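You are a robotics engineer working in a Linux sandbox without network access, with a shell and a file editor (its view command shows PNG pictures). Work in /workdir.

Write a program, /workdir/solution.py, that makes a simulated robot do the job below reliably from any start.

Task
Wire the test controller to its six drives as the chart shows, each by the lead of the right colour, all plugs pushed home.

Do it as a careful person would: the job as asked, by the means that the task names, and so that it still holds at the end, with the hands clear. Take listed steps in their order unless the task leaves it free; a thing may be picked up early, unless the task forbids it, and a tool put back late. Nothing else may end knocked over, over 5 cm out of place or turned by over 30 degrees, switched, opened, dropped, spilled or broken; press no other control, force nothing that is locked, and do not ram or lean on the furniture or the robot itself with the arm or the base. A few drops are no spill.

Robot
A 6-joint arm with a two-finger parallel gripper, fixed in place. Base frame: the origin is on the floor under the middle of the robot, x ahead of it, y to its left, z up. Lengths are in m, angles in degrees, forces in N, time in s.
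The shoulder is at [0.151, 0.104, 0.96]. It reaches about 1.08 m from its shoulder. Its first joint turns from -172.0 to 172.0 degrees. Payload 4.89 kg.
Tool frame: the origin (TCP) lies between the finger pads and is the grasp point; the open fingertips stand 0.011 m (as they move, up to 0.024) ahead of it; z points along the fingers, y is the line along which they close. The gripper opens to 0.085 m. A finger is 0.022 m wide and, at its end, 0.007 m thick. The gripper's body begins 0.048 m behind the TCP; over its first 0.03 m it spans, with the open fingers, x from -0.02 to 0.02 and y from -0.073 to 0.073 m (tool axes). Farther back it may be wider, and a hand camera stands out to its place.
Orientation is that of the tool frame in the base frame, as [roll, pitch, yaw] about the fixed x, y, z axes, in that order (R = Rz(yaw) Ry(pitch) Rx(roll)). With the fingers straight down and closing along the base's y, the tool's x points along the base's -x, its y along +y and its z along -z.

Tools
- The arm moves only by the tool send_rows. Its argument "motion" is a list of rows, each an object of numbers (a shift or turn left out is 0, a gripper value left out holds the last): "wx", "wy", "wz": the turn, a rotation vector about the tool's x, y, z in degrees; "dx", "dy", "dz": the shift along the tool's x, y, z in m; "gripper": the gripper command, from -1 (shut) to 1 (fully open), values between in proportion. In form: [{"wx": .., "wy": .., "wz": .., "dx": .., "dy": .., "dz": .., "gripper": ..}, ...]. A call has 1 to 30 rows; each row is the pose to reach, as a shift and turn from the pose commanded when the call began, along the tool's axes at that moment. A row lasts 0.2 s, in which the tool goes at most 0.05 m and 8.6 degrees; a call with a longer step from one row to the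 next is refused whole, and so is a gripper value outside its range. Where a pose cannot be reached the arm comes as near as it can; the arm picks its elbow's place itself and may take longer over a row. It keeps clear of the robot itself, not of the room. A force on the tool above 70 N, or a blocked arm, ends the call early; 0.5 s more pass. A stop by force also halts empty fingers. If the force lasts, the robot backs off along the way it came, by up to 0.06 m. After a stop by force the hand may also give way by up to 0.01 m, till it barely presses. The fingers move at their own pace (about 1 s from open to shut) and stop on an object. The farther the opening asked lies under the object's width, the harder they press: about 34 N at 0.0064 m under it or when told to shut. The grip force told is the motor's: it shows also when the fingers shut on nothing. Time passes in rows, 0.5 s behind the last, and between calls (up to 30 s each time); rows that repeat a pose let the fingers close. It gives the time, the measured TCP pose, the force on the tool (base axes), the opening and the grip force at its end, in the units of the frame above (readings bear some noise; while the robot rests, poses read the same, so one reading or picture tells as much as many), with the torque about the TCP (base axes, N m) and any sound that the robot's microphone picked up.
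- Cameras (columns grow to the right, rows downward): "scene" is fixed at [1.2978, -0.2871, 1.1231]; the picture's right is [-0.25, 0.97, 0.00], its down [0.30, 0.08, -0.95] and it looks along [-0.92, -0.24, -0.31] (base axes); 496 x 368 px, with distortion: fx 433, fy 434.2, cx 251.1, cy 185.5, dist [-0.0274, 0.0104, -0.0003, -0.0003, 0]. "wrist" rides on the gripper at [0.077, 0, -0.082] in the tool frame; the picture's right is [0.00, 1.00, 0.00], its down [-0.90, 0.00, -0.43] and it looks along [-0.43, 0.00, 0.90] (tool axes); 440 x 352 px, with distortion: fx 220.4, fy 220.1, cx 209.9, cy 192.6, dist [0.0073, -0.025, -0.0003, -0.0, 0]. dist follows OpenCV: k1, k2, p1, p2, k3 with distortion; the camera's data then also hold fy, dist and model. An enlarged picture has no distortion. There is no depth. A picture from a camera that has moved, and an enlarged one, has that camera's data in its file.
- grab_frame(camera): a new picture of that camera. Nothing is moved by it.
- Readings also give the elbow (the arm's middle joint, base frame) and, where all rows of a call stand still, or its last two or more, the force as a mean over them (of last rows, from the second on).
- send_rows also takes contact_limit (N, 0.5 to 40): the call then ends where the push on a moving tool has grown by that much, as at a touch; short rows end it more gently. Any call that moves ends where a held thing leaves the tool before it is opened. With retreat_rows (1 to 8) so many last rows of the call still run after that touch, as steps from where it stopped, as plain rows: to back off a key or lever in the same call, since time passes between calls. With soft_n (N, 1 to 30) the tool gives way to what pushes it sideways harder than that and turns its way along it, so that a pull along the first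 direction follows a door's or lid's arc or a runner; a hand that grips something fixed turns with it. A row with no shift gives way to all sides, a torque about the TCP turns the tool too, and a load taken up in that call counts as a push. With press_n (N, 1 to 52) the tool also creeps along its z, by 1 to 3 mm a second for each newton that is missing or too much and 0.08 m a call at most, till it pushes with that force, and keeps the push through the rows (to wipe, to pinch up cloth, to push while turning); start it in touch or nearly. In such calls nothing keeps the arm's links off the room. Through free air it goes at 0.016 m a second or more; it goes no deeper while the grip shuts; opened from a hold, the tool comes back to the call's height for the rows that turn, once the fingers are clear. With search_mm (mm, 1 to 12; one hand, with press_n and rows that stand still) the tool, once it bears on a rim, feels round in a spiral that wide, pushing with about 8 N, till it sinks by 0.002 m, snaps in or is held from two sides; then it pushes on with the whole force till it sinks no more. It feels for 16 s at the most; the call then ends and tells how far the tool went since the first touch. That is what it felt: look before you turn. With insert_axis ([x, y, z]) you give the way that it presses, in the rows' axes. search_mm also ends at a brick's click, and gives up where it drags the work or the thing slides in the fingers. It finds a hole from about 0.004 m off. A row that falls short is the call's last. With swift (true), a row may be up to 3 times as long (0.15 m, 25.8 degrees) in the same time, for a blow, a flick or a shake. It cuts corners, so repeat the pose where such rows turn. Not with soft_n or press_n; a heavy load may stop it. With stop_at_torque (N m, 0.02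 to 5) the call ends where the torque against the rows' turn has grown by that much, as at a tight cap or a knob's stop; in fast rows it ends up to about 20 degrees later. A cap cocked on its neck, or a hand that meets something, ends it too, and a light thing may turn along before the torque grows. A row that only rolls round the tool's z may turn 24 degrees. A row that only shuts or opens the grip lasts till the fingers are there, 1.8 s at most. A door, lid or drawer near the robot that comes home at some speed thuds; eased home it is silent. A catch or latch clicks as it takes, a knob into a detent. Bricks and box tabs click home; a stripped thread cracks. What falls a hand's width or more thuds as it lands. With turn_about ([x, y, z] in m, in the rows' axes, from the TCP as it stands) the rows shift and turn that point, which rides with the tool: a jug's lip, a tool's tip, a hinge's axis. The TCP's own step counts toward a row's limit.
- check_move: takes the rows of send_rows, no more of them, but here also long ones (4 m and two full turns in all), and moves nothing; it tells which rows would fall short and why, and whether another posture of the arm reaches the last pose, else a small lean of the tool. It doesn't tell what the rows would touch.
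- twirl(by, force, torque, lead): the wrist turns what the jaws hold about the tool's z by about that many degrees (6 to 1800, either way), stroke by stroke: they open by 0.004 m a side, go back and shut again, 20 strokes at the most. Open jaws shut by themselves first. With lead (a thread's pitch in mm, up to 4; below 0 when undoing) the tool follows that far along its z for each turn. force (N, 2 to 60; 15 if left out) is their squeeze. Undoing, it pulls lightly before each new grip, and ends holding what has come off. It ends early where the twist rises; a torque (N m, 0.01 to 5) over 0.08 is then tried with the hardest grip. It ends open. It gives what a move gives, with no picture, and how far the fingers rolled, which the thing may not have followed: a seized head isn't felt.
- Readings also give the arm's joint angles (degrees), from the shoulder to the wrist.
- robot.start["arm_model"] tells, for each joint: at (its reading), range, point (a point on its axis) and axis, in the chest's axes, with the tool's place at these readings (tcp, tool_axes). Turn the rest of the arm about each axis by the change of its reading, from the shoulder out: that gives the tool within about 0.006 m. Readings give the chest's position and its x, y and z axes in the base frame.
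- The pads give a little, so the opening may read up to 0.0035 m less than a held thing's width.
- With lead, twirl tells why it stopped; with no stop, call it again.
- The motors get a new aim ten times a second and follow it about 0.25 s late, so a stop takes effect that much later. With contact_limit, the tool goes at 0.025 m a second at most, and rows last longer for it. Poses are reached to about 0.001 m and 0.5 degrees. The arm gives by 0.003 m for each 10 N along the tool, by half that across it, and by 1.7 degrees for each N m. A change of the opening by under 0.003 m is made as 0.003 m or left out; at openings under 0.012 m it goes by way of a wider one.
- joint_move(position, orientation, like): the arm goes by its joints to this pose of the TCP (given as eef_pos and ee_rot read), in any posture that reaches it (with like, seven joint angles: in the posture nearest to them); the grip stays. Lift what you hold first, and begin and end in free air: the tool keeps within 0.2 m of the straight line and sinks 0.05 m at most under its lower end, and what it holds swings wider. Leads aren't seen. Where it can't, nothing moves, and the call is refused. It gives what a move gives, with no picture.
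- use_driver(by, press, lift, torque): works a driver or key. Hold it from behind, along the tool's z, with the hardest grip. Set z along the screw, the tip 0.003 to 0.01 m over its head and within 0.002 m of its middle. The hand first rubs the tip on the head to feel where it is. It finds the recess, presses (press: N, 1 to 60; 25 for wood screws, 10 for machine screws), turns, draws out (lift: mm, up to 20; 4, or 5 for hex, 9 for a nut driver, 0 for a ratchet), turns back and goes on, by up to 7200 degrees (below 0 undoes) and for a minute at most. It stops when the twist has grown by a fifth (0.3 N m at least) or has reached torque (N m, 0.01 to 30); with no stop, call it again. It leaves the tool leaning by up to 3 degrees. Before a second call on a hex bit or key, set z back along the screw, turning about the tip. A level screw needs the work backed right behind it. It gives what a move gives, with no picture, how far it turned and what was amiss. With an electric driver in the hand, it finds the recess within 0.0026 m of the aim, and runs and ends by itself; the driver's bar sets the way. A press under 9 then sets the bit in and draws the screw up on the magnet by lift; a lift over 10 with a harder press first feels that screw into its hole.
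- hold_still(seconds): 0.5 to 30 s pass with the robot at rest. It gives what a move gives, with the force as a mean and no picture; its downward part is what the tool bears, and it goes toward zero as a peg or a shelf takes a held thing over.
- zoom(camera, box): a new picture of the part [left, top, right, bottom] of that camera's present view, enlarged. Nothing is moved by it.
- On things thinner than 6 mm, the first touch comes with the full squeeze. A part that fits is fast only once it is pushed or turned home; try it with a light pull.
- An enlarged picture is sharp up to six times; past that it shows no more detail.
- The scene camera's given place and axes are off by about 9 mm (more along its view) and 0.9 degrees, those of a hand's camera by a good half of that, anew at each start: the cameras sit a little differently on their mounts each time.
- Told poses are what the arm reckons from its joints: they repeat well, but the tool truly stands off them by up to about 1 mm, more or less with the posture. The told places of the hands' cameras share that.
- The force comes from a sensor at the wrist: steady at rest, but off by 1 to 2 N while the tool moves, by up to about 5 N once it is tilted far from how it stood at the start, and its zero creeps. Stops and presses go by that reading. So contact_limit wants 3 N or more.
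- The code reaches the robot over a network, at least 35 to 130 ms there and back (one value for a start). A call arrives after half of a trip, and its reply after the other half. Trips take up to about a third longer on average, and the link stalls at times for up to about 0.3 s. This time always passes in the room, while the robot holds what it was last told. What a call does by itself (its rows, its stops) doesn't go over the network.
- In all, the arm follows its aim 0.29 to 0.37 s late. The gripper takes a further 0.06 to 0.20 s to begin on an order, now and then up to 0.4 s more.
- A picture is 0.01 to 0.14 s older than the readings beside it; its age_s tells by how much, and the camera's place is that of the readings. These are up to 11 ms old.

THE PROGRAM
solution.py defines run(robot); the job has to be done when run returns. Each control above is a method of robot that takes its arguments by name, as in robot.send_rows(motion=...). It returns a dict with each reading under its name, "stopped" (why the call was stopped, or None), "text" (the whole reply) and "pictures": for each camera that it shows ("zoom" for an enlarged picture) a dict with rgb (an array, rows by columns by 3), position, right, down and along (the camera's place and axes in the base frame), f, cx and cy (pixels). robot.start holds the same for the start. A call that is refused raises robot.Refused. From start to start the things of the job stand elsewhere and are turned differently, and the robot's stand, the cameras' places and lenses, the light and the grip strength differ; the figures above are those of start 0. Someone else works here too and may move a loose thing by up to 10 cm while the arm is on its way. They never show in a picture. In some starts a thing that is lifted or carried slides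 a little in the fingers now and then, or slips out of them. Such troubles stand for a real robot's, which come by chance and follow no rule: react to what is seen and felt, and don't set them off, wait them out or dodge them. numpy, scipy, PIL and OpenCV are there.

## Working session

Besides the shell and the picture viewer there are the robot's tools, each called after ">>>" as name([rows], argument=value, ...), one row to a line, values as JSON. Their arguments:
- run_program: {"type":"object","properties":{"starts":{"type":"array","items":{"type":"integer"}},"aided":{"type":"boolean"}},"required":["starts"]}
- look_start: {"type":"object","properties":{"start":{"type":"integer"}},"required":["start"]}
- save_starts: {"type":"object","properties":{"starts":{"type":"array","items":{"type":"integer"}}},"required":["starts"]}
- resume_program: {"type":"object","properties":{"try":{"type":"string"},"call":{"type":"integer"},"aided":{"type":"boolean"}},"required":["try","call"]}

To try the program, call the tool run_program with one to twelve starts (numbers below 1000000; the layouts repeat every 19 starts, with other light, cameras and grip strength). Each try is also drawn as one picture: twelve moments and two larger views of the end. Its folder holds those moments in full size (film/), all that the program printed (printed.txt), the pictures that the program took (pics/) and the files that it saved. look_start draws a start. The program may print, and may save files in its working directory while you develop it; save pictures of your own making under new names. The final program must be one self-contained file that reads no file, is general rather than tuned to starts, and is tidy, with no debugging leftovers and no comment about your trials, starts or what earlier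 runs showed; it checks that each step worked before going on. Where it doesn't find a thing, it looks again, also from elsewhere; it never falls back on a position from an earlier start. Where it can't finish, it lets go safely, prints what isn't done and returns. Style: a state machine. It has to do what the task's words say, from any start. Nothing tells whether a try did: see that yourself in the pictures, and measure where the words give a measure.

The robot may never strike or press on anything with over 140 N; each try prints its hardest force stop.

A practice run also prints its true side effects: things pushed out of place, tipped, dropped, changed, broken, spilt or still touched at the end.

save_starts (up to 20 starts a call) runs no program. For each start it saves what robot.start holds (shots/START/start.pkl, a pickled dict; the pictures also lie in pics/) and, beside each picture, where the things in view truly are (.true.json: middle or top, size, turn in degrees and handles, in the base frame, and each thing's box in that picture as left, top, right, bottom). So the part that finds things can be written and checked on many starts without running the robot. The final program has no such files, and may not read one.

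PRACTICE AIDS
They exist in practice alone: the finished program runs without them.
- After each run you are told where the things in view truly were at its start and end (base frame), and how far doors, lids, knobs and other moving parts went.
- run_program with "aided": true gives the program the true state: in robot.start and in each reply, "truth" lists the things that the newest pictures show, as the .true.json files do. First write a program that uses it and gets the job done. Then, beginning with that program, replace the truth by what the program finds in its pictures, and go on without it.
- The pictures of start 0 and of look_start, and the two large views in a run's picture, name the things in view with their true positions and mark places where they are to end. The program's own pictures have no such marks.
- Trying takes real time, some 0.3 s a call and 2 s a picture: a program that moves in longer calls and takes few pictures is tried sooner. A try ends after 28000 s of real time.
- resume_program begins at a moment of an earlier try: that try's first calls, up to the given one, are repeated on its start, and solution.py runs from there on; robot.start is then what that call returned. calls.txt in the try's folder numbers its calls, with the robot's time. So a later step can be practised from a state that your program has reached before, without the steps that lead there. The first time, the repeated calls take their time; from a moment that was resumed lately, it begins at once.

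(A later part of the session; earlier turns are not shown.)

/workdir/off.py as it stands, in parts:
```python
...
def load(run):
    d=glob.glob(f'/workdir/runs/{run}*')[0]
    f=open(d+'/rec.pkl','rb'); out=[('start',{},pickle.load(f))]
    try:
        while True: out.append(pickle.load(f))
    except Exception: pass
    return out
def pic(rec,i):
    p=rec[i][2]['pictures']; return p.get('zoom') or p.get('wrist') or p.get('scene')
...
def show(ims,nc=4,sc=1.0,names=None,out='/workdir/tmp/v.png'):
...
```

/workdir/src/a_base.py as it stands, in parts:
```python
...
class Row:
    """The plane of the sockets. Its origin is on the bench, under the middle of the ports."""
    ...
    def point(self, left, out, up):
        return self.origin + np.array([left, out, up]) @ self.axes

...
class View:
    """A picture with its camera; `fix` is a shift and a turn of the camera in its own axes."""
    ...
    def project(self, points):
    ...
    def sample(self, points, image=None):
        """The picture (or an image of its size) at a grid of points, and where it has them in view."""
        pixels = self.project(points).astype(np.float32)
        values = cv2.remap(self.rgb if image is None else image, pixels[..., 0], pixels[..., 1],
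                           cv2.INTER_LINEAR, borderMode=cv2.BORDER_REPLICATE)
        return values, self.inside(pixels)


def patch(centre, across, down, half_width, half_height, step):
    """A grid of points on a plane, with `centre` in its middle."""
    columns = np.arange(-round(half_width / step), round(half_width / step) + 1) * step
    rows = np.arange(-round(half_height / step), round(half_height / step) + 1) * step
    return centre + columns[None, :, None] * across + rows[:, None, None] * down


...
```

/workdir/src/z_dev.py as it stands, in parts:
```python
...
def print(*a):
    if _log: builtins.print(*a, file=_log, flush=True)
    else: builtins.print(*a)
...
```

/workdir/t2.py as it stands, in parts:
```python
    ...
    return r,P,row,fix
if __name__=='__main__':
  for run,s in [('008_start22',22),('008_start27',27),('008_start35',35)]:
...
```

View /workdir/runs/009_start0/film.png

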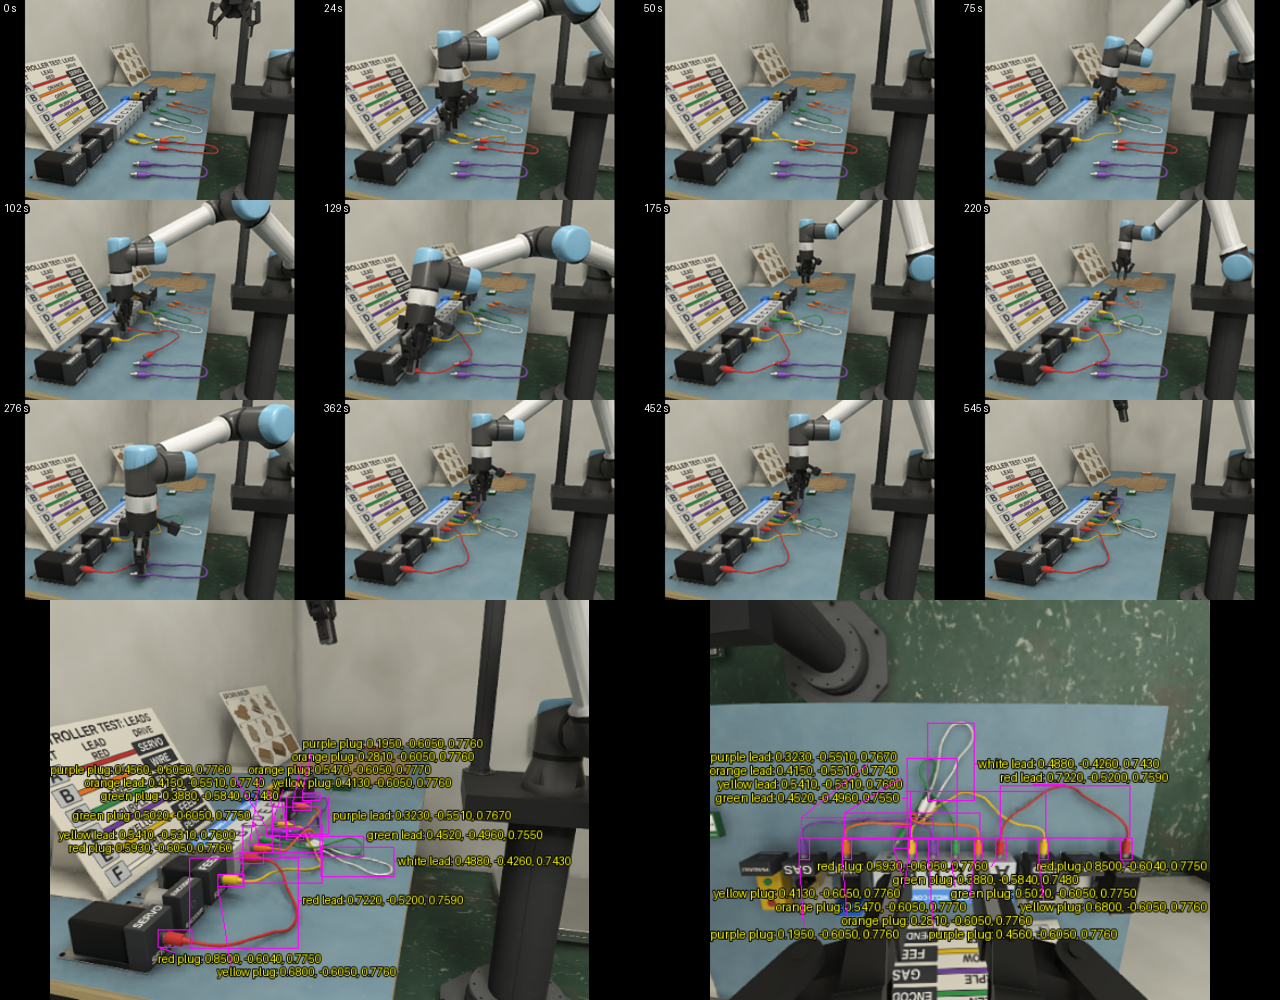

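```bash
cd /workdir && sed -n 1,110p runs/009_start0/log.txt | cut -c1-230
```

```text
state find_controller
   #1 t=2.2 send n=7  p=[0.4593, -0.3003, 1.2197] r=[179.9, -0.3, 143.0] F=[1.0, -0.5, 0.0] gap=0.0853  
   #2 grab_frame
   #3 t=5.3 send n=11  p=[0.4684, -0.5418, 0.9227] r=[179.9, 15.1, 90.4] F=[1.5, -0.9, 0.1] gap=0.0853  
   #4 grab_frame
state calibrate
   #5 t=7.6 send n=7  p=[0.4253, -0.5463, 0.8731] r=[-179.7, 35.1, 124.5] F=[0.1, 0.1, -2.2] gap=0.0853  
   #6 grab_frame
   #7 t=11.2 send n=13  p=[0.53, -0.5468, 0.8727] r=[179.7, 35.1, 54.3] F=[1.7, -1.4, 0.3] gap=0.0853  
   #8 grab_frame
   #9 t=13.9 send n=9  p=[0.4819, -0.5555, 0.8683] r=[179.7, 0.3, 90.5] F=[0.7, -1.0, 0.0] gap=0.0853  
   #10 grab_frame
Row(origin=array([ 0.4811, -0.6193,  0.7397]), heading=np.float64(-90.04661350069576)) [ 0.0035 -0.0055  0.0025 -0.0012  0.0111 -0.0034] 0.13555020450700442
state survey
   #11 t=16.7 send n=9  p=[0.4829, -0.4885, 1.1637] r=[-179.8, -12.0, 89.7] F=[0.4, -0.9, -0.8] gap=0.0853  
   #12 zoom
   #13 zoom
  loose red [0.115 0.159 0.008] 10 0.99
  loose red [0.167 0.163 0.008] 10 0.98
  loose orange [-0.274  0.105  0.008] -20 0.98
  loose orange [-0.323  0.126  0.008] -30 0.96
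  loose yellow [0.144 0.057 0.008] -10 0.99
  loose yellow [0.094 0.069 0.008] -10 0.99
  loose green [-0.196  0.076  0.008] -30 0.98
  loose green [-0.149  0.053  0.008] -30 0.98
  loose purple [0.318 0.148 0.008] 10 0.96
  loose purple [0.268 0.137 0.008] 10 0.96
  loose white [-0.074  0.108  0.008] -10 1.0
  loose white [-0.022  0.099  0.008] -10 0.99
state choose
  chose yellow [0.144 0.057 0.008] -> drive yellow 0.9
state inspect
   #14 t=21.6 send n=11  p=[0.6122, -0.6375, 0.8606] r=[-179.8, -0.1, 80.2] F=[0.3, 0.3, 0.2] gap=0.0272  
   #15 zoom
  plug [0.1445 0.0584 0.0088] [-0.2468 -0.969  -0.01  ] 0.83 0.99
  grasp {'cost': np.float64(0.0), 'opening': np.float64(0.027), 'entry': np.float64(0.0), 'hold': np.float64(0.0), 'back_out': np.float64(0.0)} [ 0.  0. -1.]
state take_plug
   #16 t=23.5 send n=4  p=[0.6261, -0.5603, 0.8151] r=[179.9, 0.3, 75.7] F=[0.4, -0.2, -0.1] gap=0.0272  
   #17 zoom
  plug [0.1446 0.0584 0.0082] [-0.2454 -0.9694 -0.0067] 0.85 0.93
   #18 t=25.2 send n=4  p=[0.6255, -0.5606, 0.7845] r=[179.9, 0.3, 75.7] F=[1.1, -0.9, 0.2] gap=0.0272  
   #19 t=27.2 send n=6 {'contact_limit': 4} p=[0.6258, -0.5609, 0.764] r=[-179.9, -0.1, 75.7] F=[1.0, -0.9, 0.3] gap=0.0272  
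   #20 t=28.7 send n=1  p=[0.6259, -0.5609, 0.7644] r=[-179.9, -0.1, 75.7] F=[1.25, -1.24, 0.85] gap=0.016  
state carry
   #21 t=30.7 send n=6  p=[0.6256, -0.5611, 0.8504] r=[-179.9, -0.1, 75.7] F=[1.0, -0.5, -1.3] gap=0.016  
   #22 zoom
  held (array([-0.0004,  0.0007,  0.0173]), array([-1.    ,  0.0063, -0.0018])) 0.58 was (array([-0.0002, -0.    ,  0.0165]), array([-1.   ,  0.   ,  0.005]))
   #23 t=32.3 send n=4  p=[0.6802, -0.5295, 0.852] r=[179.9, -0.1, 89.4] F=[0.1, -1.1, -0.3] gap=0.016  
   #24 t=34.7 send n=8  p=[0.6806, -0.5703, 0.793] r=[179.9, -0.1, 89.3] F=[1.1, -1.2, -0.4] gap=0.016  
state line_up
   #25 zoom
  held (array([-0.0018,  0.0008,  0.0181]), array([-0.9998,  0.0098,  0.0147])) 0.65 was (array([-0.0004,  0.0007,  0.0173]), array([-1.    ,  0.0063, -0.0018]))
  hole [ 0.0007 -0.      0.0004]
  miss [0.0005 0.0022 0.0019] 1.0506361677171154
state push_home
   #26 t=36.1 send n=3  p=[0.681, -0.5809, 0.7942] r=[-179.9, 0.8, 89.8] F=[0.6, -0.6, -0.7] gap=0.016  
  miss [-0.0002 -0.0045 -0.    ]
   #27 t=38.2 send n=13 {'contact_limit': 8} p=[0.6808, -0.5881, 0.7934] r=[-179.9, 0.8, 89.3] F=[0.2, 0.2, -0.5] gap=0.0155 stopped in row 7: the force on the tool changed by as much as was aske 
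  depth 0.0026886734484806636
   #28 t=42.3 send n=3 {'press_n': 20, 'search_mm': 4} p=[0.681, -0.6008, 0.7935] r=[-179.2, -2.6, 89.4] F=[-0.16, 8.66, -0.95] gap=0.0155 stopped in row 3: it sank and bears again, or is held from two sides;  ['the tool went sinc
  searched, depth 0.01425145746342112
   #29 t=44.0 send n=8 {'contact_limit': 18} p=[0.6811, -0.6009, 0.7934] r=[-179.1, -2.8, 89.4] F=[0.2, 1.0, -0.8] gap=0.0155 stopped in row 5: the force on the tool changed by as much as was aske 
  depth 0.014280647551686338
state let_go
   #30 t=45.1 send n=1  p=[0.6812, -0.6012, 0.7929] r=[-179.1, -2.8, 89.4] F=[0.01, 0.09, -0.23] gap=0.0265  
   #31 t=46.6 send n=4  p=[0.682, -0.6045, 0.863] r=[-179.1, -2.8, 89.4] F=[0.5, -1.5, 0.0] gap=0.0265  
state survey
   #32 t=49.6 send n=11  p=[0.4814, -0.4871, 1.1635] r=[179.8, -11.8, 89.8] F=[0.7, -1.3, -0.5] gap=0.0265  
   #33 zoom
   #34 zoom
  seated drive yellow 1.0
  loose red [0.128 0.154 0.008] 10 0.96
  loose orange [-0.276  0.105  0.008] -30 0.98
  loose orange [-0.323  0.126  0.008] -30 0.97
  loose yellow [0.093 0.046 0.008] -40 0.99
  loose green [-0.196  0.076  0.008] -30 0.98
  loose green [-0.15   0.052  0.008] -30 0.98
  loose purple [0.318 0.149 0.008] 10 0.97
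  loose purple [0.268 0.136 0.008] 10 0.95
  loose white [-0.074  0.108  0.008] -10 1.0
  loose white [-0.023  0.098  0.008] -10 0.99
state choose
  chose yellow [0.093 0.046 0.008] -> E -2.8
state inspect
   #35 t=54.1 send n=10  p=[0.5406, -0.6132, 0.8739] r=[-179.8, 12.1, 49.9] F=[1.0, -1.4, 0.9] gap=0.0265  
   #36 zoom
  plug [0.094  0.0472 0.0083] [-0.675  -0.7378 -0.0012] 0.87 1.0
  grasp {'cost': np.float64(0.2), 'opening': np.float64(0.027), 'entry': np.float64(0.0), 'hold': np.float64(0.0), 'back_out': np.float64(0.0)} [-0.1403 -0.1534 -0.9781]
state take_plug
   #37 t=55.9 send n=4  p=[0.5849, -0.5602, 0.8161] r=[179.7, 12.2, 47.6] F=[1.2, -1.2, 0.2] gap=0.0265  
   #38 zoom
  plug [0.094  0.0472 0.0078] [-0.6743 -0.7382  0.018 ] 0.91 0.95
   #39 t=57.6 send n=4  p=[0.5812, -0.5648, 0.7862] r=[-179.9, 12.0, 47.7] F=[2.1, -1.3, 0.3] gap=0.0265  
   #40 t=59.5 send n=6 {'contact_limit': 4} p=[0.5773, -0.5693, 0.7655] r=[-179.9, 12.0, 47.7] F=[1.1, -1.5, 0.0] gap=0.0265  
   #41 t=60.9 send n=1  p=[0.5774, -0.5694, 0.766] r=[-180.0, 12.0, 47.7] F=[1.27, -1.57, 0.62] gap=0.0155  
state carry
   #42 t=62.8 send n=6  p=[0.5771, -0.5693, 0.8527] r=[-179.9, 12.0, 47.7] F=[1.3, -1.0, -0.8] gap=0.0155  
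   #43 zoom
  held (array([-0.    ,  0.0008,  0.0187]), array([-0.9743,  0.0047,  0.2254])) 0.66 was (array([0.0003, 0.    , 0.0188]), array([-0.9817, -0.    ,  0.1903]))
   #44 t=65.3 send n=8  p=[0.4135, -0.5245, 0.8527] r=[-179.8, 13.0, 89.4] F=[0.7, -0.9, -1.3] gap=0.0155  
   #45 t=67.6 send n=8  p=[0.413, -0.5665, 0.7941] r=[179.6, 13.4, 89.8] F=[0.5, -1.0, 0.3] gap=0.0155  
state line_up
   #46 zoom
  held (array([0.0016, 0.0013, 0.0177]), array([-0.9785, -0.0022,  0.2061])) 0.68 was (array([-0.    ,  0.0008,  0.0187]), array([-0.9743,  0.0047,  0.2254]))
  hole [ 0.0005 -0.      0.0003]
  miss [-0.0003 -0.0007 -0.0011] 1.3908810249840076
state push_home
   #47 t=69.3 send n=4  p=[0.4125, -0.5806, 0.7939] r=[-180.0, 12.0, 89.8] F=[0.8, -0.9, -0.3] gap=0.0155  
  miss [ 0.0006 -0.0046 -0.0003]
   #48 t=71.5 send n=13 {'contact_limit': 8} p=[0.4129, -0.5909, 0.7943] r=[180.0, 12.0, 90.3] F=[1.7, -1.5, -1.6] gap=0.0155 stopped in row 8: the force on the tool changed by as much as was aske 
```

```bash
cd /workdir && cat > lg.py <<'E'
import sys,re,glob
d=glob.glob(f'/workdir/runs/{sys.argv[1]}*')[0]
n=0; out=[]; cur=''
for l in open(d+'/log.txt'):
    l=l.rstrip()
    m=re.match(r'   #(\d+)',l)
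    if m:
        n=int(m.group(1))
        h=re.search(r"heard[^']*",l)
        if h: cur+=' <%s>'%h.group(0)[7:]
        continue
    if l.startswith(('state','  loose','  seated','  hole','  held','  miss','Row')): continue
    l=l.replace('np.float64','').replace("'",'')
    l=re.sub(r'\s+',' ',l)
    if l.startswith(' chose'): out.append(cur); cur='#%d'%n
    if l.startswith(' plug'): l=' p'+' '.join(l.split()[-2:])
    if l.startswith(' grasp'): l=' g'+','.join(re.findall(r': \(?([-\d.]+)',l))
    l=re.sub(r'(\d\.\d{4})\d+',r'\1',l)
    cur+=l if l.startswith(' ') else ' !! #%d '%n+l
out.append(cur); print('\n'.join(out))
E
python3 lg.py 009_start0; python3 lg.py 009_start3
```

```text
#13 chose yellow [0.144 0.057 0.008] -> drive yellow 0.9 p0.83 0.99 g0.0,0.027,0.0,0.0,0.0 p0.85 0.93 depth 0.0026 <snap> searched, depth 0.0142 depth 0.0142
#34 chose yellow [0.093 0.046 0.008] -> E -2.8 p0.87 1.0 g0.2,0.027,0.0,0.0,0.0 p0.91 0.95 depth 0.0057 <snap> depth 0.0112
#54 chose red [0.127 0.155 0.008] -> A 0.6 p0.88 0.98 g0.0,0.027,0.0,0.0,0.0 p0.87 0.89 depth 0.0065 <snap> depth 0.0117
#74 chose red [0.236 0.128 0.008] -> drive red -2.93 p0.85 0.99 g0.0,0.027,0.0,0.0,0.0 p0.84 0.94 depth 0.0052 <snap> depth 0.0100
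#94 chose green [-0.196 0.076 0.008] -> C 0.3 p0.85 0.98 g0.0,0.027,0.0,0.0,0.0 p0.87 0.94 depth 0.0079 <snap> depth 0.0132
#114 chose orange [-0.322 0.127 0.008] -> drive orange 0.9 p0.82 0.98 g0.0,0.027,0.0,0.0,0.0 p0.81 0.95 touch 0.0006 depth 0.0044 <snap> depth 0.0116
#135 chose orange [-0.36 0.035 0.008] -> B -2.46 p0.86 0.99 g0.65,0.027,0.0,0.0,0.0 p0.45 0.07 !! #139 take_plug: the plug has moved
#144 chose orange [-0.375 0.042 0.008] -> B -1.16 p0.78 1.0 g0.25,0.027,0.0,0.0,0.0 p0.55 0.32 !! #151 take_plug: the fingers dont hold the plug alone (opening 0.0)
#156 chose orange [-0.326 0.071 0.008] -> B 0.0 p0.85 0.98 g0.0,0.027,0.0,0.0,0.0 p0.82 0.8 depth -0.0005 <snap> searched, depth 0.0099 depth 0.0099
#177 chose purple [0.318 0.149 0.008] -> D 0.9 p0.86 0.98 g0.0,0.027,0.0,0.0,0.0 p0.83 0.93 depth 0.0039 searched, depth 0.0066 <snap> depth 0.0106
#198 chose purple [0.178 0.156 0.008] -> drive purple -3.0 p0.82 0.99 g0.0,0.027,0.0,0.0,0.0 p0.87 0.89 depth 0.0068 <snap> depth 0.0119
#218 chose white [-0.025 0.103 0.008] -> F 4.0 p0.49 0.85 g9.354,0.022,-0.024,-0.008,0.037 p0.52 0.45 met something while sweeping touch -0.0063 !! #225 take_plug: the fingers land on something
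#230 chose white [-0.044 0.098 0.008] -> F 2.59 p0.55 0.78 g1.272,0.022,0.0,0.0,0.023 p0.79 0.9 touch -0.0190 !! #236 take_plug: the fingers land on something
#241 chose white [-0.044 0.098 0.008] -> F 4.12 p0.68 0.77 g1.108,0.022,0.0,0.0,0.02 p0.78 0.89 touch -0.0190 !! #247 take_plug: the fingers land on something
#252 chose white [-0.029 0.1 0.008] -> F 8.5 p0.3 0.7 g19.36,0.022,0.0,0.0,0.029 p0.26 0.27 !! #256 take_plug: the plug has moved
#261 chose white [-0.029 0.1 0.008] -> F 10.0 p0.27 0.69 g19.599,0.022,0.0,0.0,0.029 p0.23 0.24 !! #265 take_plug: the plug has moved
#270 chose white [-0.029 0.1 0.008] -> F 11.5 p0.23 0.69 g24.094,0.022,0.0,0.0,0.029 p0.24 0.21 !! #274 take_plug: the plug has moved
#279 chose white [-0.029 0.1 0.008] -> F 13.0 p0.74 0.76 g1.122,0.022,0.0,0.0,0.021 p0.48 0.24 !! #283 take_plug: the plug has moved
#288 chose white [-0.029 0.1 0.008] -> F 14.5 p0.26 0.7 g24.218,0.022,0.0,0.0,0.029 p0.24 0.28 !! #292 take_plug: the plug has moved
#297 chose white [-0.029 0.1 0.008] -> F 16.0 p0.25 0.7 g24.174,0.022,0.0,0.0,0.029 p0.27 0.27 !! #301 take_plug: the plug has moved
#306 chose white [-0.029 0.1 0.008] -> F 17.5 p0.25 0.7 g24.268,0.022,0.0,0.0,0.029 p0.28 0.31 touch -0.0192 !! #312 take_plug: the fingers land on something
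#317 chose white [-0.029 0.099 0.008] -> F 19.0 p0.25 0.69 g24.713,0.022,0.0,0.0,0.029 p0.28 0.25 !! #321 take_plug: the plug has moved
#326 chose white [-0.044 0.098 0.008] -> F 17.51 p0.79 0.77 g25.18,0.022,-0.008,-0.008,0.021 p0.86 0.95 touch -0.0146 !! #332 take_plug: the fingers land on something
#337 chose white [-0.043 0.096 0.008] -> F 19.24 p0.57 0.77 g1.245,0.022,0.0,0.0,0.024 p0.82 0.93 touch -0.0188 !! #343 take_plug: the fingers land on something !! #348 filled 9 picks 24 t 544.9

#13 chose red [0.147 0.17 0.008] -> A 0.6 p0.86 1.0 g0.0,0.027,0.0,0.0,0.0 p0.9 0.96 depth 0.0077 <snap> depth 0.0129
#33 chose red [0.245 0.072 0.008] -> drive red -3.0 p0.86 0.99 g0.0,0.027,0.0,0.0,0.0 p0.88 0.93 depth 0.0004 <snap> searched, depth 0.0108 depth 0.0109
#54 chose yellow [0.029 0.083 0.008] -> E 0.3 p0.88 1.0 g0.0,0.027,0.0,0.0,0.0 p0.92 0.95 touch 0.0005 depth 0.0062 <snap> depth 0.0122
#75 chose green [-0.208 0.056 0.008] -> C 0.3 p0.83 0.97 g0.0,0.027,0.0,0.0,0.0 p0.72 0.94 touch 0.0008 depth 0.0014 <snap> searched, depth 0.0119 depth 0.0121
#97 chose green [-0.156 0.108 0.008] -> drive green -3.0 p0.92 0.99 g0.0,0.027,0.0,0.0,0.0 p0.93 0.96 depth 0.0004 <snap> searched, depth 0.0112 depth 0.0112
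#118 chose orange [-0.329 0.058 0.008] -> drive orange 0.6 p0.89 1.0 g0.0,0.027,0.0,0.0,0.0 p0.89 0.9 depth 0.0079 <snap> depth 0.0130
#138 chose orange [-0.153 0.033 0.008] -> B -2.8 p0.89 1.0 g0.2,0.027,0.0,0.0,0.0 p0.89 0.89 depth 0.0077 <snap> depth 0.0128
#158 chose white [-0.038 0.135 0.008] -> F 0.82 p0.26 0.61 g0.959,0.027,-0.02,-0.008,0.037 p0.25 0.29 !! #162 take_plug: the plug has moved
#167 chose purple [0.349 0.188 0.008] -> D 1.14 p0.85 0.99 g0.0,0.027,0.0,0.0,0.0 p0.86 0.93 depth 0.0089 <snap> depth 0.0139
#187 chose purple [0.305 0.119 0.008] -> drive purple -2.64 p0.66 0.87 g0.32,0.027,0.0,0.0,0.0 p0.73 0.82 touch -0.0084 !! #193 take_plug: the fingers land on something
#198 chose purple [0.304 0.125 0.008] -> drive purple -1.12 p0.68 0.89 g0.342,0.027,0.0,0.0,0.0 p0.76 0.88 touch -0.0033 <thud> !! #209 carry: a move fell short (stopped in row 20: the held thing left the tool; the commanded pose is now the measured one)
#214 chose purple [-0.103 0.083 0.008] -> drive purple 0.36 p0.8 0.97 g0.268,0.027,-0.004,0.0,0.026 p0.85 0.92 touch 0.0008 <pop> depth 0.0083 <snap> depth 0.0133
#239 chose white [-0.034 0.134 0.008] -> F 2.54 p0.22 0.6 g1.116,0.027,-0.02,-0.008,0.037 p0.31 0.38 !! #248 take_plug: the fingers dont hold the plug alone (opening 0.0097)
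#253 chose white [-0.033 0.13 0.008] -> F 3.98 p0.27 0.6 g1.066,0.027,-0.016,-0.008,0.037 p0.28 0.3 !! #257 take_plug: the plug has moved
#262 chose white [-0.033 0.131 0.008] -> F 5.39 p0.3 0.6 g1.066,0.027,-0.02,-0.008,0.037 p0.29 0.26 !! #266 take_plug: the plug has moved
#271 chose white [-0.033 0.131 0.008] -> F 6.91 !! #273 inspect: the plug is no longer there
#278 chose white [-0.033 0.131 0.008] -> F 8.4 p0.32 0.6 g1.082,0.027,-0.02,-0.008,0.037 p0.28 0.25 !! #282 take_plug: the plug has moved
#287 chose white [-0.033 0.131 0.008] -> F 9.88 p0.31 0.6 g1.082,0.027,-0.02,-0.008,0.037 p0.3 0.29 !! #291 take_plug: the plug has moved
#296 chose white [-0.033 0.131 0.008] -> F 11.38 !! #298 inspect: the plug is no longer there
#303 chose white [-0.033 0.131 0.008] -> F 12.9 !! #305 inspect: the plug is no longer there
#310 chose white [-0.033 0.13 0.008] -> F 14.47 !! #312 inspect: the plug is no longer there
#317 chose white [-0.033 0.131 0.008] -> F 15.9 !! #319 inspect: the plug is no longer there
#324 chose white [-0.033 0.131 0.008] -> F 17.39 !! #326 inspect: the plug is no longer there
#331 chose white [-0.033 0.131 0.008] -> F 18.88 !! #333 inspect: the plug is no longer there !! #338 filled 9 picks 24 t 462.2
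```

```bash
cd /workdir && cat > ov.py <<'E'
"""ov.py run [first last]: ortho views of every survey"""
from off import *
import re
def calib(run):
    d=glob.glob(f'/workdir/runs/{run}*')[0]
    l=[x for x in open(d+'/log.txt') if x.startswith('Row')][0]
    v=list(map(float,re.findall(r'-?\d+\.\d*(?:e-?\d+)?',l.replace('float64',''))))
    return Row(np.array(v[:3]),v[3]),np.array(v[4:10])
def surveys(run):
    d=glob.glob(f'/workdir/runs/{run}*')[0]; out=[]; on=False
    for l in open(d+'/log.txt'):
        if l.startswith('state'):
            on=l.split()[1]=='survey'
            if on: out.append([])
        m=re.match(r'   #(\d+) (zoom|grab)',l)
        if on and m: out[-1].append(int(m.group(1)))
    return [o for o in out if o]
def ortho(r,ids,row,fix,h=0.008,step=0.001):
    grid = patch(row.point(0, 0.14, h), -row.left, -row.inward, 0.47, 0.17, step)
    best=np.full(grid.shape[:2],-1e9); rgb=np.zeros(grid.shape,np.uint8)
    for i in ids:
        v=View(pic(r,i),fix); px=v.project(grid)
        m=np.minimum(px,np.array(v.rgb.shape[1::-1])-1-px).min(-1); u=m>best; best=np.maximum(m,best)
        rgb[u]=v.sample(grid)[0][u]
    return rgb
if __name__=='__main__':
    run=sys.argv[1]; r=load(run); row,fix=calib(run); S=surveys(run)
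    sel=eval(sys.argv[2]) if len(sys.argv)>2 else range(len(S))
    S=[S[i] for i in sel]
    show([ortho(r,s[:2],row,fix) for s in S],3 if len(S)>4 else 2,0.55 if len(S)>4 else 0.85,[s[1] for s in S])
E
python3 ov.py 009_start0 "range(1,16)"; cp tmp/v.png tmp/v1.png; python3 ov.py 009_start3 "range(0,15)"
```

```text
(no output)
```

View /workdir/tmp/v1.png

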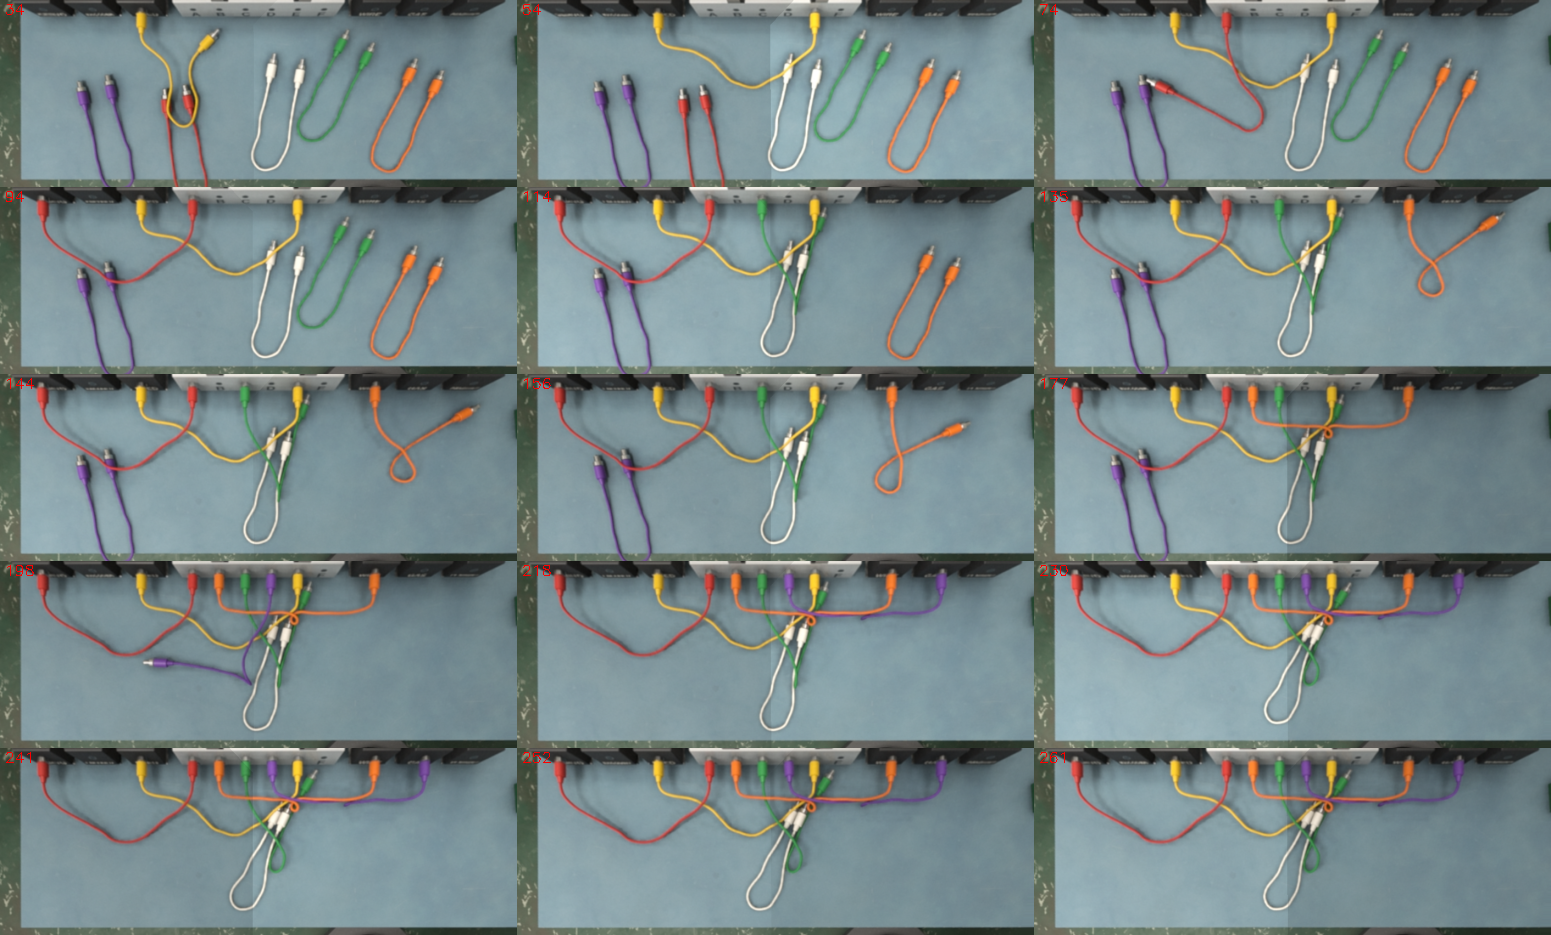

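View /workdir/tmp/v.png

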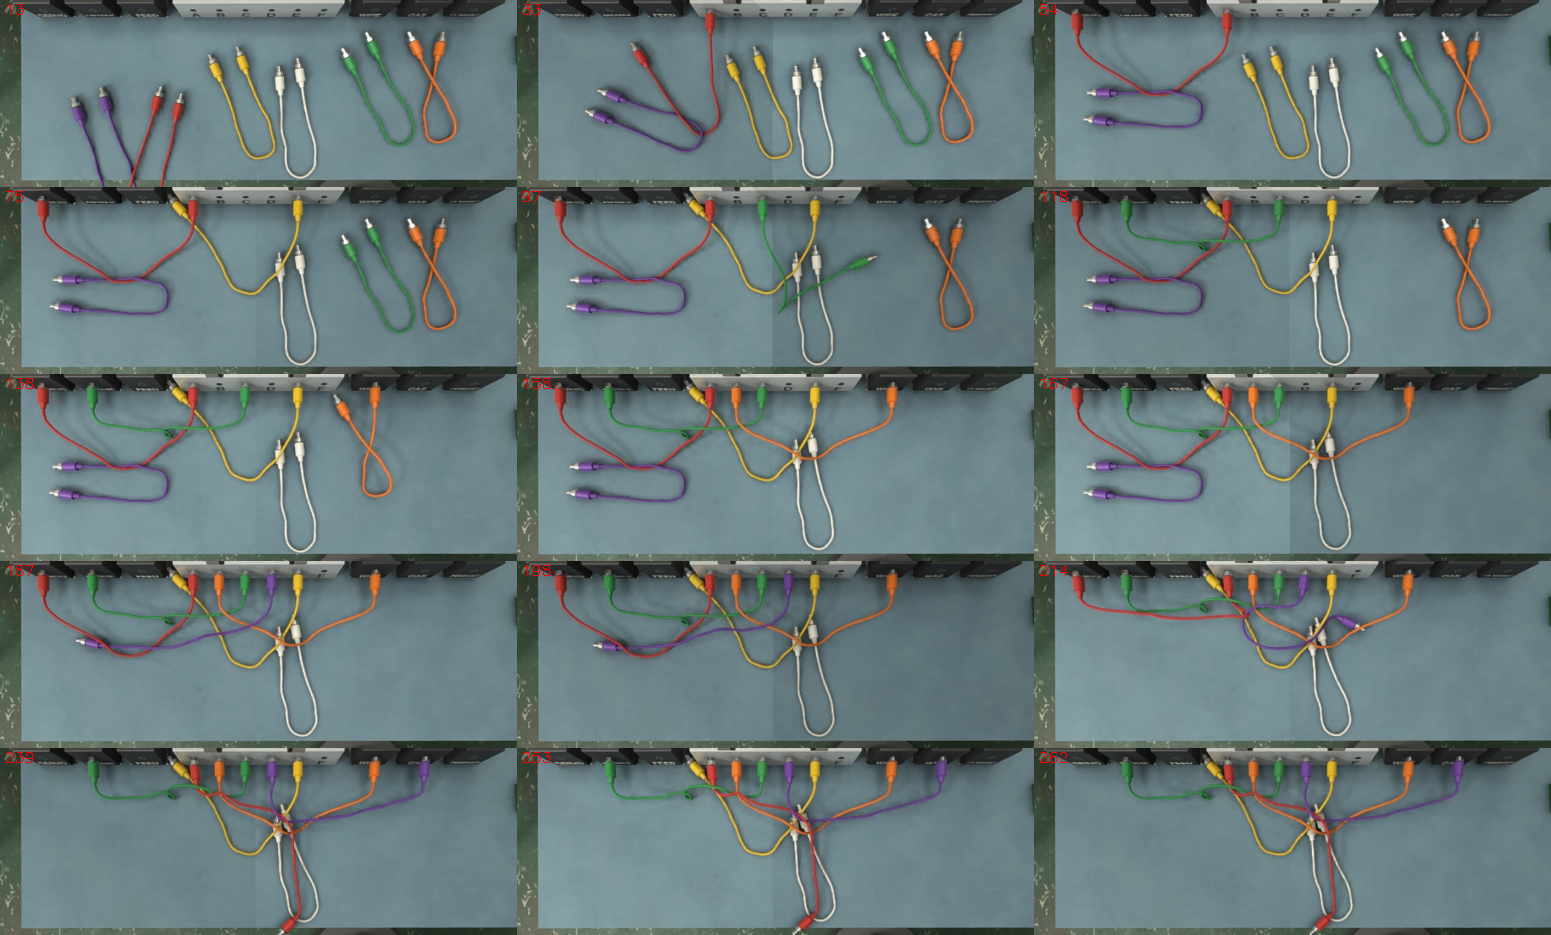

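```bash
cd /workdir && cat > t4.py <<'E'
from ov import *
for run in ['009_start0','009_start3']:
    d=glob.glob(f'runs/{run}*')[0]; L=open(d+'/log.txt').read().split('state choose')[1:]
    for b in L:
        if 'push_home' not in b: continue
        H=[list(map(float,re.findall(r'-?\d+\.\d*(?:e-?\d+)?',l))) for l in b.split('\n') if l.startswith('  held')]
        hole=[l for l in b.split('\n') if l.startswith('  hole')][-1]
        def tip(c,a): return np.array(c)+0.032*np.array(a)
        t0=tip(H[0][7:10],H[0][10:13]); t1=tip(H[0][:3],H[0][3:6]); t2=tip(H[-1][:3],H[-1][3:6])
        dep=re.findall(r'depth (-?[\d.]+)',b)
        went=re.findall(r"the tool went since[^']*",b)
        print(re.search('chose (\w+)',b).group(1)[:3],'lift',np.round((t1-t0)*1000,1),'lineup',np.round((t2-t0)*1000,1),H[-1][6],hole[6:],[round(float(x)*1000,1) for x in dep],went[0][37:120] if went else '')
E
python3 t4.py; grep -m1 "press_n" runs/009_start0/log.txt | cut -c150-600
```

```text
yel lift [-0.2  0.9  0.6] lineup [-1.6  1.1  1.9] 0.65  [ 0.0007 -0.      0.0004] [2.7, 14.3, 14.3] [-0.0004, -0.012, 0.0001]
yel lift [-0.1  1.   1. ] lineup [ 1.4  1.2 -0.6] 0.68  [ 0.0005 -0.      0.0003] [5.7, 11.2] 
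red lift [ 0.1  1.1 -0.2] lineup [ 1.1  1.4 -1.6] 0.53  [0.0008 0.     0.0003] [6.6, 11.7] 
red lift [ 1.4  1.3 -1.4] lineup [ 1.8  1.4 -1.6] 0.68  [0.0004 0.     0.0009] [5.2, 10.0] 
gre lift [0.  1.  0.1] lineup [-0.4  1.2  0.5] 0.66  [0.0006 0.     0.0003] [7.9, 13.3] 
ora lift [-0.3  0.9  0.2] lineup [ 1.4  1.2 -1. ] 0.62  [ 0.0005 -0.      0.0006] [4.4, 11.6] 
ora lift [ 1.4  1.  -0.6] lineup [ 2.7  1.2 -1.6] 0.64  [0.0005 0.     0.0006] [-0.5, 9.9, 9.9] [0.0004, -0.01, 0.0018]
pur lift [ 1.3  1.1 -0.8] lineup [ 1.8  1.3 -1.2] 0.62  [ 0.0007 -0.      0.0003] [3.9, 6.7, 10.6] [0.0013, -0.0026, -0.0012]
pur lift [-0.5  0.9 -0.1] lineup [ 0.6  1.3 -0.5] 0.56  [0.0005 0.     0.0009] [6.9, 11.9] 
red lift [-1.2  1.4  0.2] lineup [-0.8  1.5 -0.3] 0.69  [0.0004 0.     0.0002] [7.7, 13.0] 
red lift [ 0.5  1.4 -0.9] lineup [ 0.8  1.5 -1. ] 0.64  [ 0.0007  0.     -0.0003] [0.4, 10.9, 10.9] [0.0, -0.0093, 0.0015]
yel lift [ 0.3  1.6 -0.6] lineup [ 0.5  1.6 -0.7] 0.62  [0.0004 0.     0.0004] [6.3, 12.2] 
gre lift [ 0.4  1.4 -0.7] lineup [ 0.7  1.5 -0.9] 0.61  [ 0.0007 -0.      0.0001] [1.4, 11.9, 12.1] [0.0001, -0.0096, 0.0015]
gre lift [ 0.2  1.5 -0.6] lineup [ 0.2  1.4 -0.4] 0.68  [ 0.0004  0.     -0.0003] [0.4, 11.2, 11.2] [0.0, -0.0092, 0.0012]
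ora lift [ 0.2  1.2 -1.6] lineup [ 0.1  1.5 -1.2] 0.64  [0.0005 0.     0.0009] [7.9, 13.0] 
ora lift [0.1 1.4 0.5] lineup [-0.5  1.5  0.9] 0.69  [0.0003 0.     0.0003] [7.7, 12.9] 
pur lift [-0.3  1.3 -0.1] lineup [-0.7  1.6  0. ] 0.69  [0.0006 0.     0.0005] [9.0, 14.0] 
pur lift [ 0.3  1.8 -0.4] lineup [ 1.4  1.4 -6.3] 0.56  [ 0.0006 -0.      0.0009] [8.3, 13.4] 
 row 3: it sank and bears again, or is held from two sides;  ['the tool went since the first touch: [-0.0004, -0.012, 0.0001]', 'heard: snap']/workdir/t4.py:12: SyntaxWarning: invalid escape sequence '\w'
  print(re.search('chose (\w+)',b).group(1)[:3],'lift',np.round((t1-t0)*1000,1),'lineup',np.round((t2-t0)*1000,1),H[-1][6],hole[6:],[round(float(x)*1000,1) for x in dep],went[0][37:120] if went else '')
```

```bash
cd /workdir && cat > exp1.py <<'E'
import numpy as np, cv2
from scipy.spatial.transform import Rotation as R
def run(robot):
    st=dict(r=robot.start); ims=[]
    def go(p,step=0.03,yaw=None):
        r=st['r']; p0=np.array(r['eef_pos']); A=R.from_euler('xyz',r['ee_rot'],degrees=True)
        B=A if yaw is None else R.from_euler('xyz',[180,0,yaw],degrees=True)
        w=(A.inv()*B).as_rotvec(degrees=True); d=A.inv().apply(np.array(p)-p0)
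        n=int(max(np.ceil(np.linalg.norm(d)/step),np.linalg.norm(w)/7+1))
        st['r']=robot.send_rows(motion=[dict(zip(('dx','dy','dz','wx','wy','wz'),map(float,np.r_[d,w]*k/n))) for k in range(1,n+1)])
        print(st['r']['t'],st['r']['eef_pos'],st['r']['ft_force'],st['r']['stopped'])
    def snap(w=True):
        a=robot.grab_frame(camera='scene')['pictures']['scene']['rgb']; ims.append(cv2.resize(a[:,100:],(380,352)))
        if w: ims.append(robot.grab_frame(camera='wrist')['pictures']['wrist']['rgb'][:,30:410])
    go([0.6,-0.46,0.97]); snap()
    go([0.58,-0.43,1.2]); snap()
    robot.hold_still(seconds=0.5); snap(False)
    robot.hold_still(seconds=2); snap(False)
    go([0.70,-0.40,1.2],0.015,90); snap()
    go([0.68,-0.41,1.1],0.015); snap()
    go([0.56,-0.46,1.0],0.015); snap()
    go([0.45,-0.53,0.86],0.015); snap()
    go([0.413,-0.57,0.794],0.015); snap()
    while len(ims)%4: ims.append(ims[0]*0)
    cv2.imwrite('m.png',np.vstack([np.hstack(ims[i:i+4]) for i in range(0,len(ims),4)])[:,:,::-1])
E
cp exp1.py solution.py
```

```text
(no output)
```

>>> resume_program(try="009_start0", call=20)

```text
start 0: the program ran to its end; ended at 52 s after 25 calls; force stops 0; side effects: rig yellow lead a is still touched; picture: runs/010_start0/film.png
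truly, at the start (base frame, m): red lead middle [0.61, -0.352, 0.743]; red plug middle [0.647, -0.459, 0.748], turned -174.0 degrees; red plug middle [0.595, -0.465, 0.748], turned -174.0 degrees; green lead middle [0.356, -0.459, 0.743]; green plug middle [0.329, -0.569, 0.748], turned 153.0 degrees; green plug middle [0.283, -0.546, 0.748], turned 153.0 degrees; yellow lead middle [0.577, -0.46, 0.743]; yellow plug middle [0.623, -0.566, 0.748], turned 166.0 degrees; yellow plug middle [0.572, -0.553, 0.748], turned 166.0 degrees; orange lead middle [0.225, -0.405, 0.743]; orange plug middle [0.204, -0.516, 0.748], turned 156.0 degrees; orange plug middle [0.157, -0.495, 0.748], turned 156.0 degrees; purple lead middle [0.75, -0.373, 0.743]; purple plug middle [0.8, -0.474, 0.748], turned -167.0 degrees; purple plug middle [0.75, -0.486, 0.748], turned -167.0 degrees; white lead middle [0.452, -0.411, 0.743]
truly, at the end (base frame, m): red lead middle [0.592, -0.354, 0.743]; red plug middle [0.645, -0.46, 0.748], turned -163.0 degrees; red plug middle [0.597, -0.461, 0.748], turned -164.0 degrees; green lead middle [0.356, -0.459, 0.743]; green plug middle [0.329, -0.569, 0.748], turned 153.0 degrees; green plug middle [0.283, -0.546, 0.748], turned 153.0 degrees; yellow lead middle [0.496, -0.423, 0.757]; yellow plug middle [0.413, -0.574, 0.777], turned 180.0 degrees; yellow plug middle [0.626, -0.294, 0.728], turned 163.0 degrees; orange lead middle [0.225, -0.405, 0.743]; orange plug middle [0.204, -0.516, 0.748], turned 156.0 degrees; orange plug middle [0.157, -0.495, 0.748], turned 156.0 degrees; purple lead middle [0.75, -0.373, 0.743]; purple plug middle [0.8, -0.474, 0.748], turned -167.0 degrees; purple plug middle [0.75, -0.486, 0.748], turned -167.0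 degrees; white lead middle [0.452, -0.411, 0.743]
31.1 [0.5997, -0.4606, 0.9699] [0.6, -1.1, -0.5] None
33.6 [0.5796, -0.4313, 1.1997] [0.1, -1.5, -0.8] None
40.3 [0.7003, -0.4, 1.2001] [0.0, -0.3, -0.4] None
42.7 [0.6796, -0.41, 1.1003] [0.5, -1.0, 0.1] None
45.9 [0.5605, -0.4598, 1.0006] [0.3, -0.9, 0.7] None
49.5 [0.45, -0.5298, 0.8589] [1.0, -1.1, -0.2] None
51.6 [0.4131, -0.5692, 0.7937] [0.6, -0.6, -0.4] None
```

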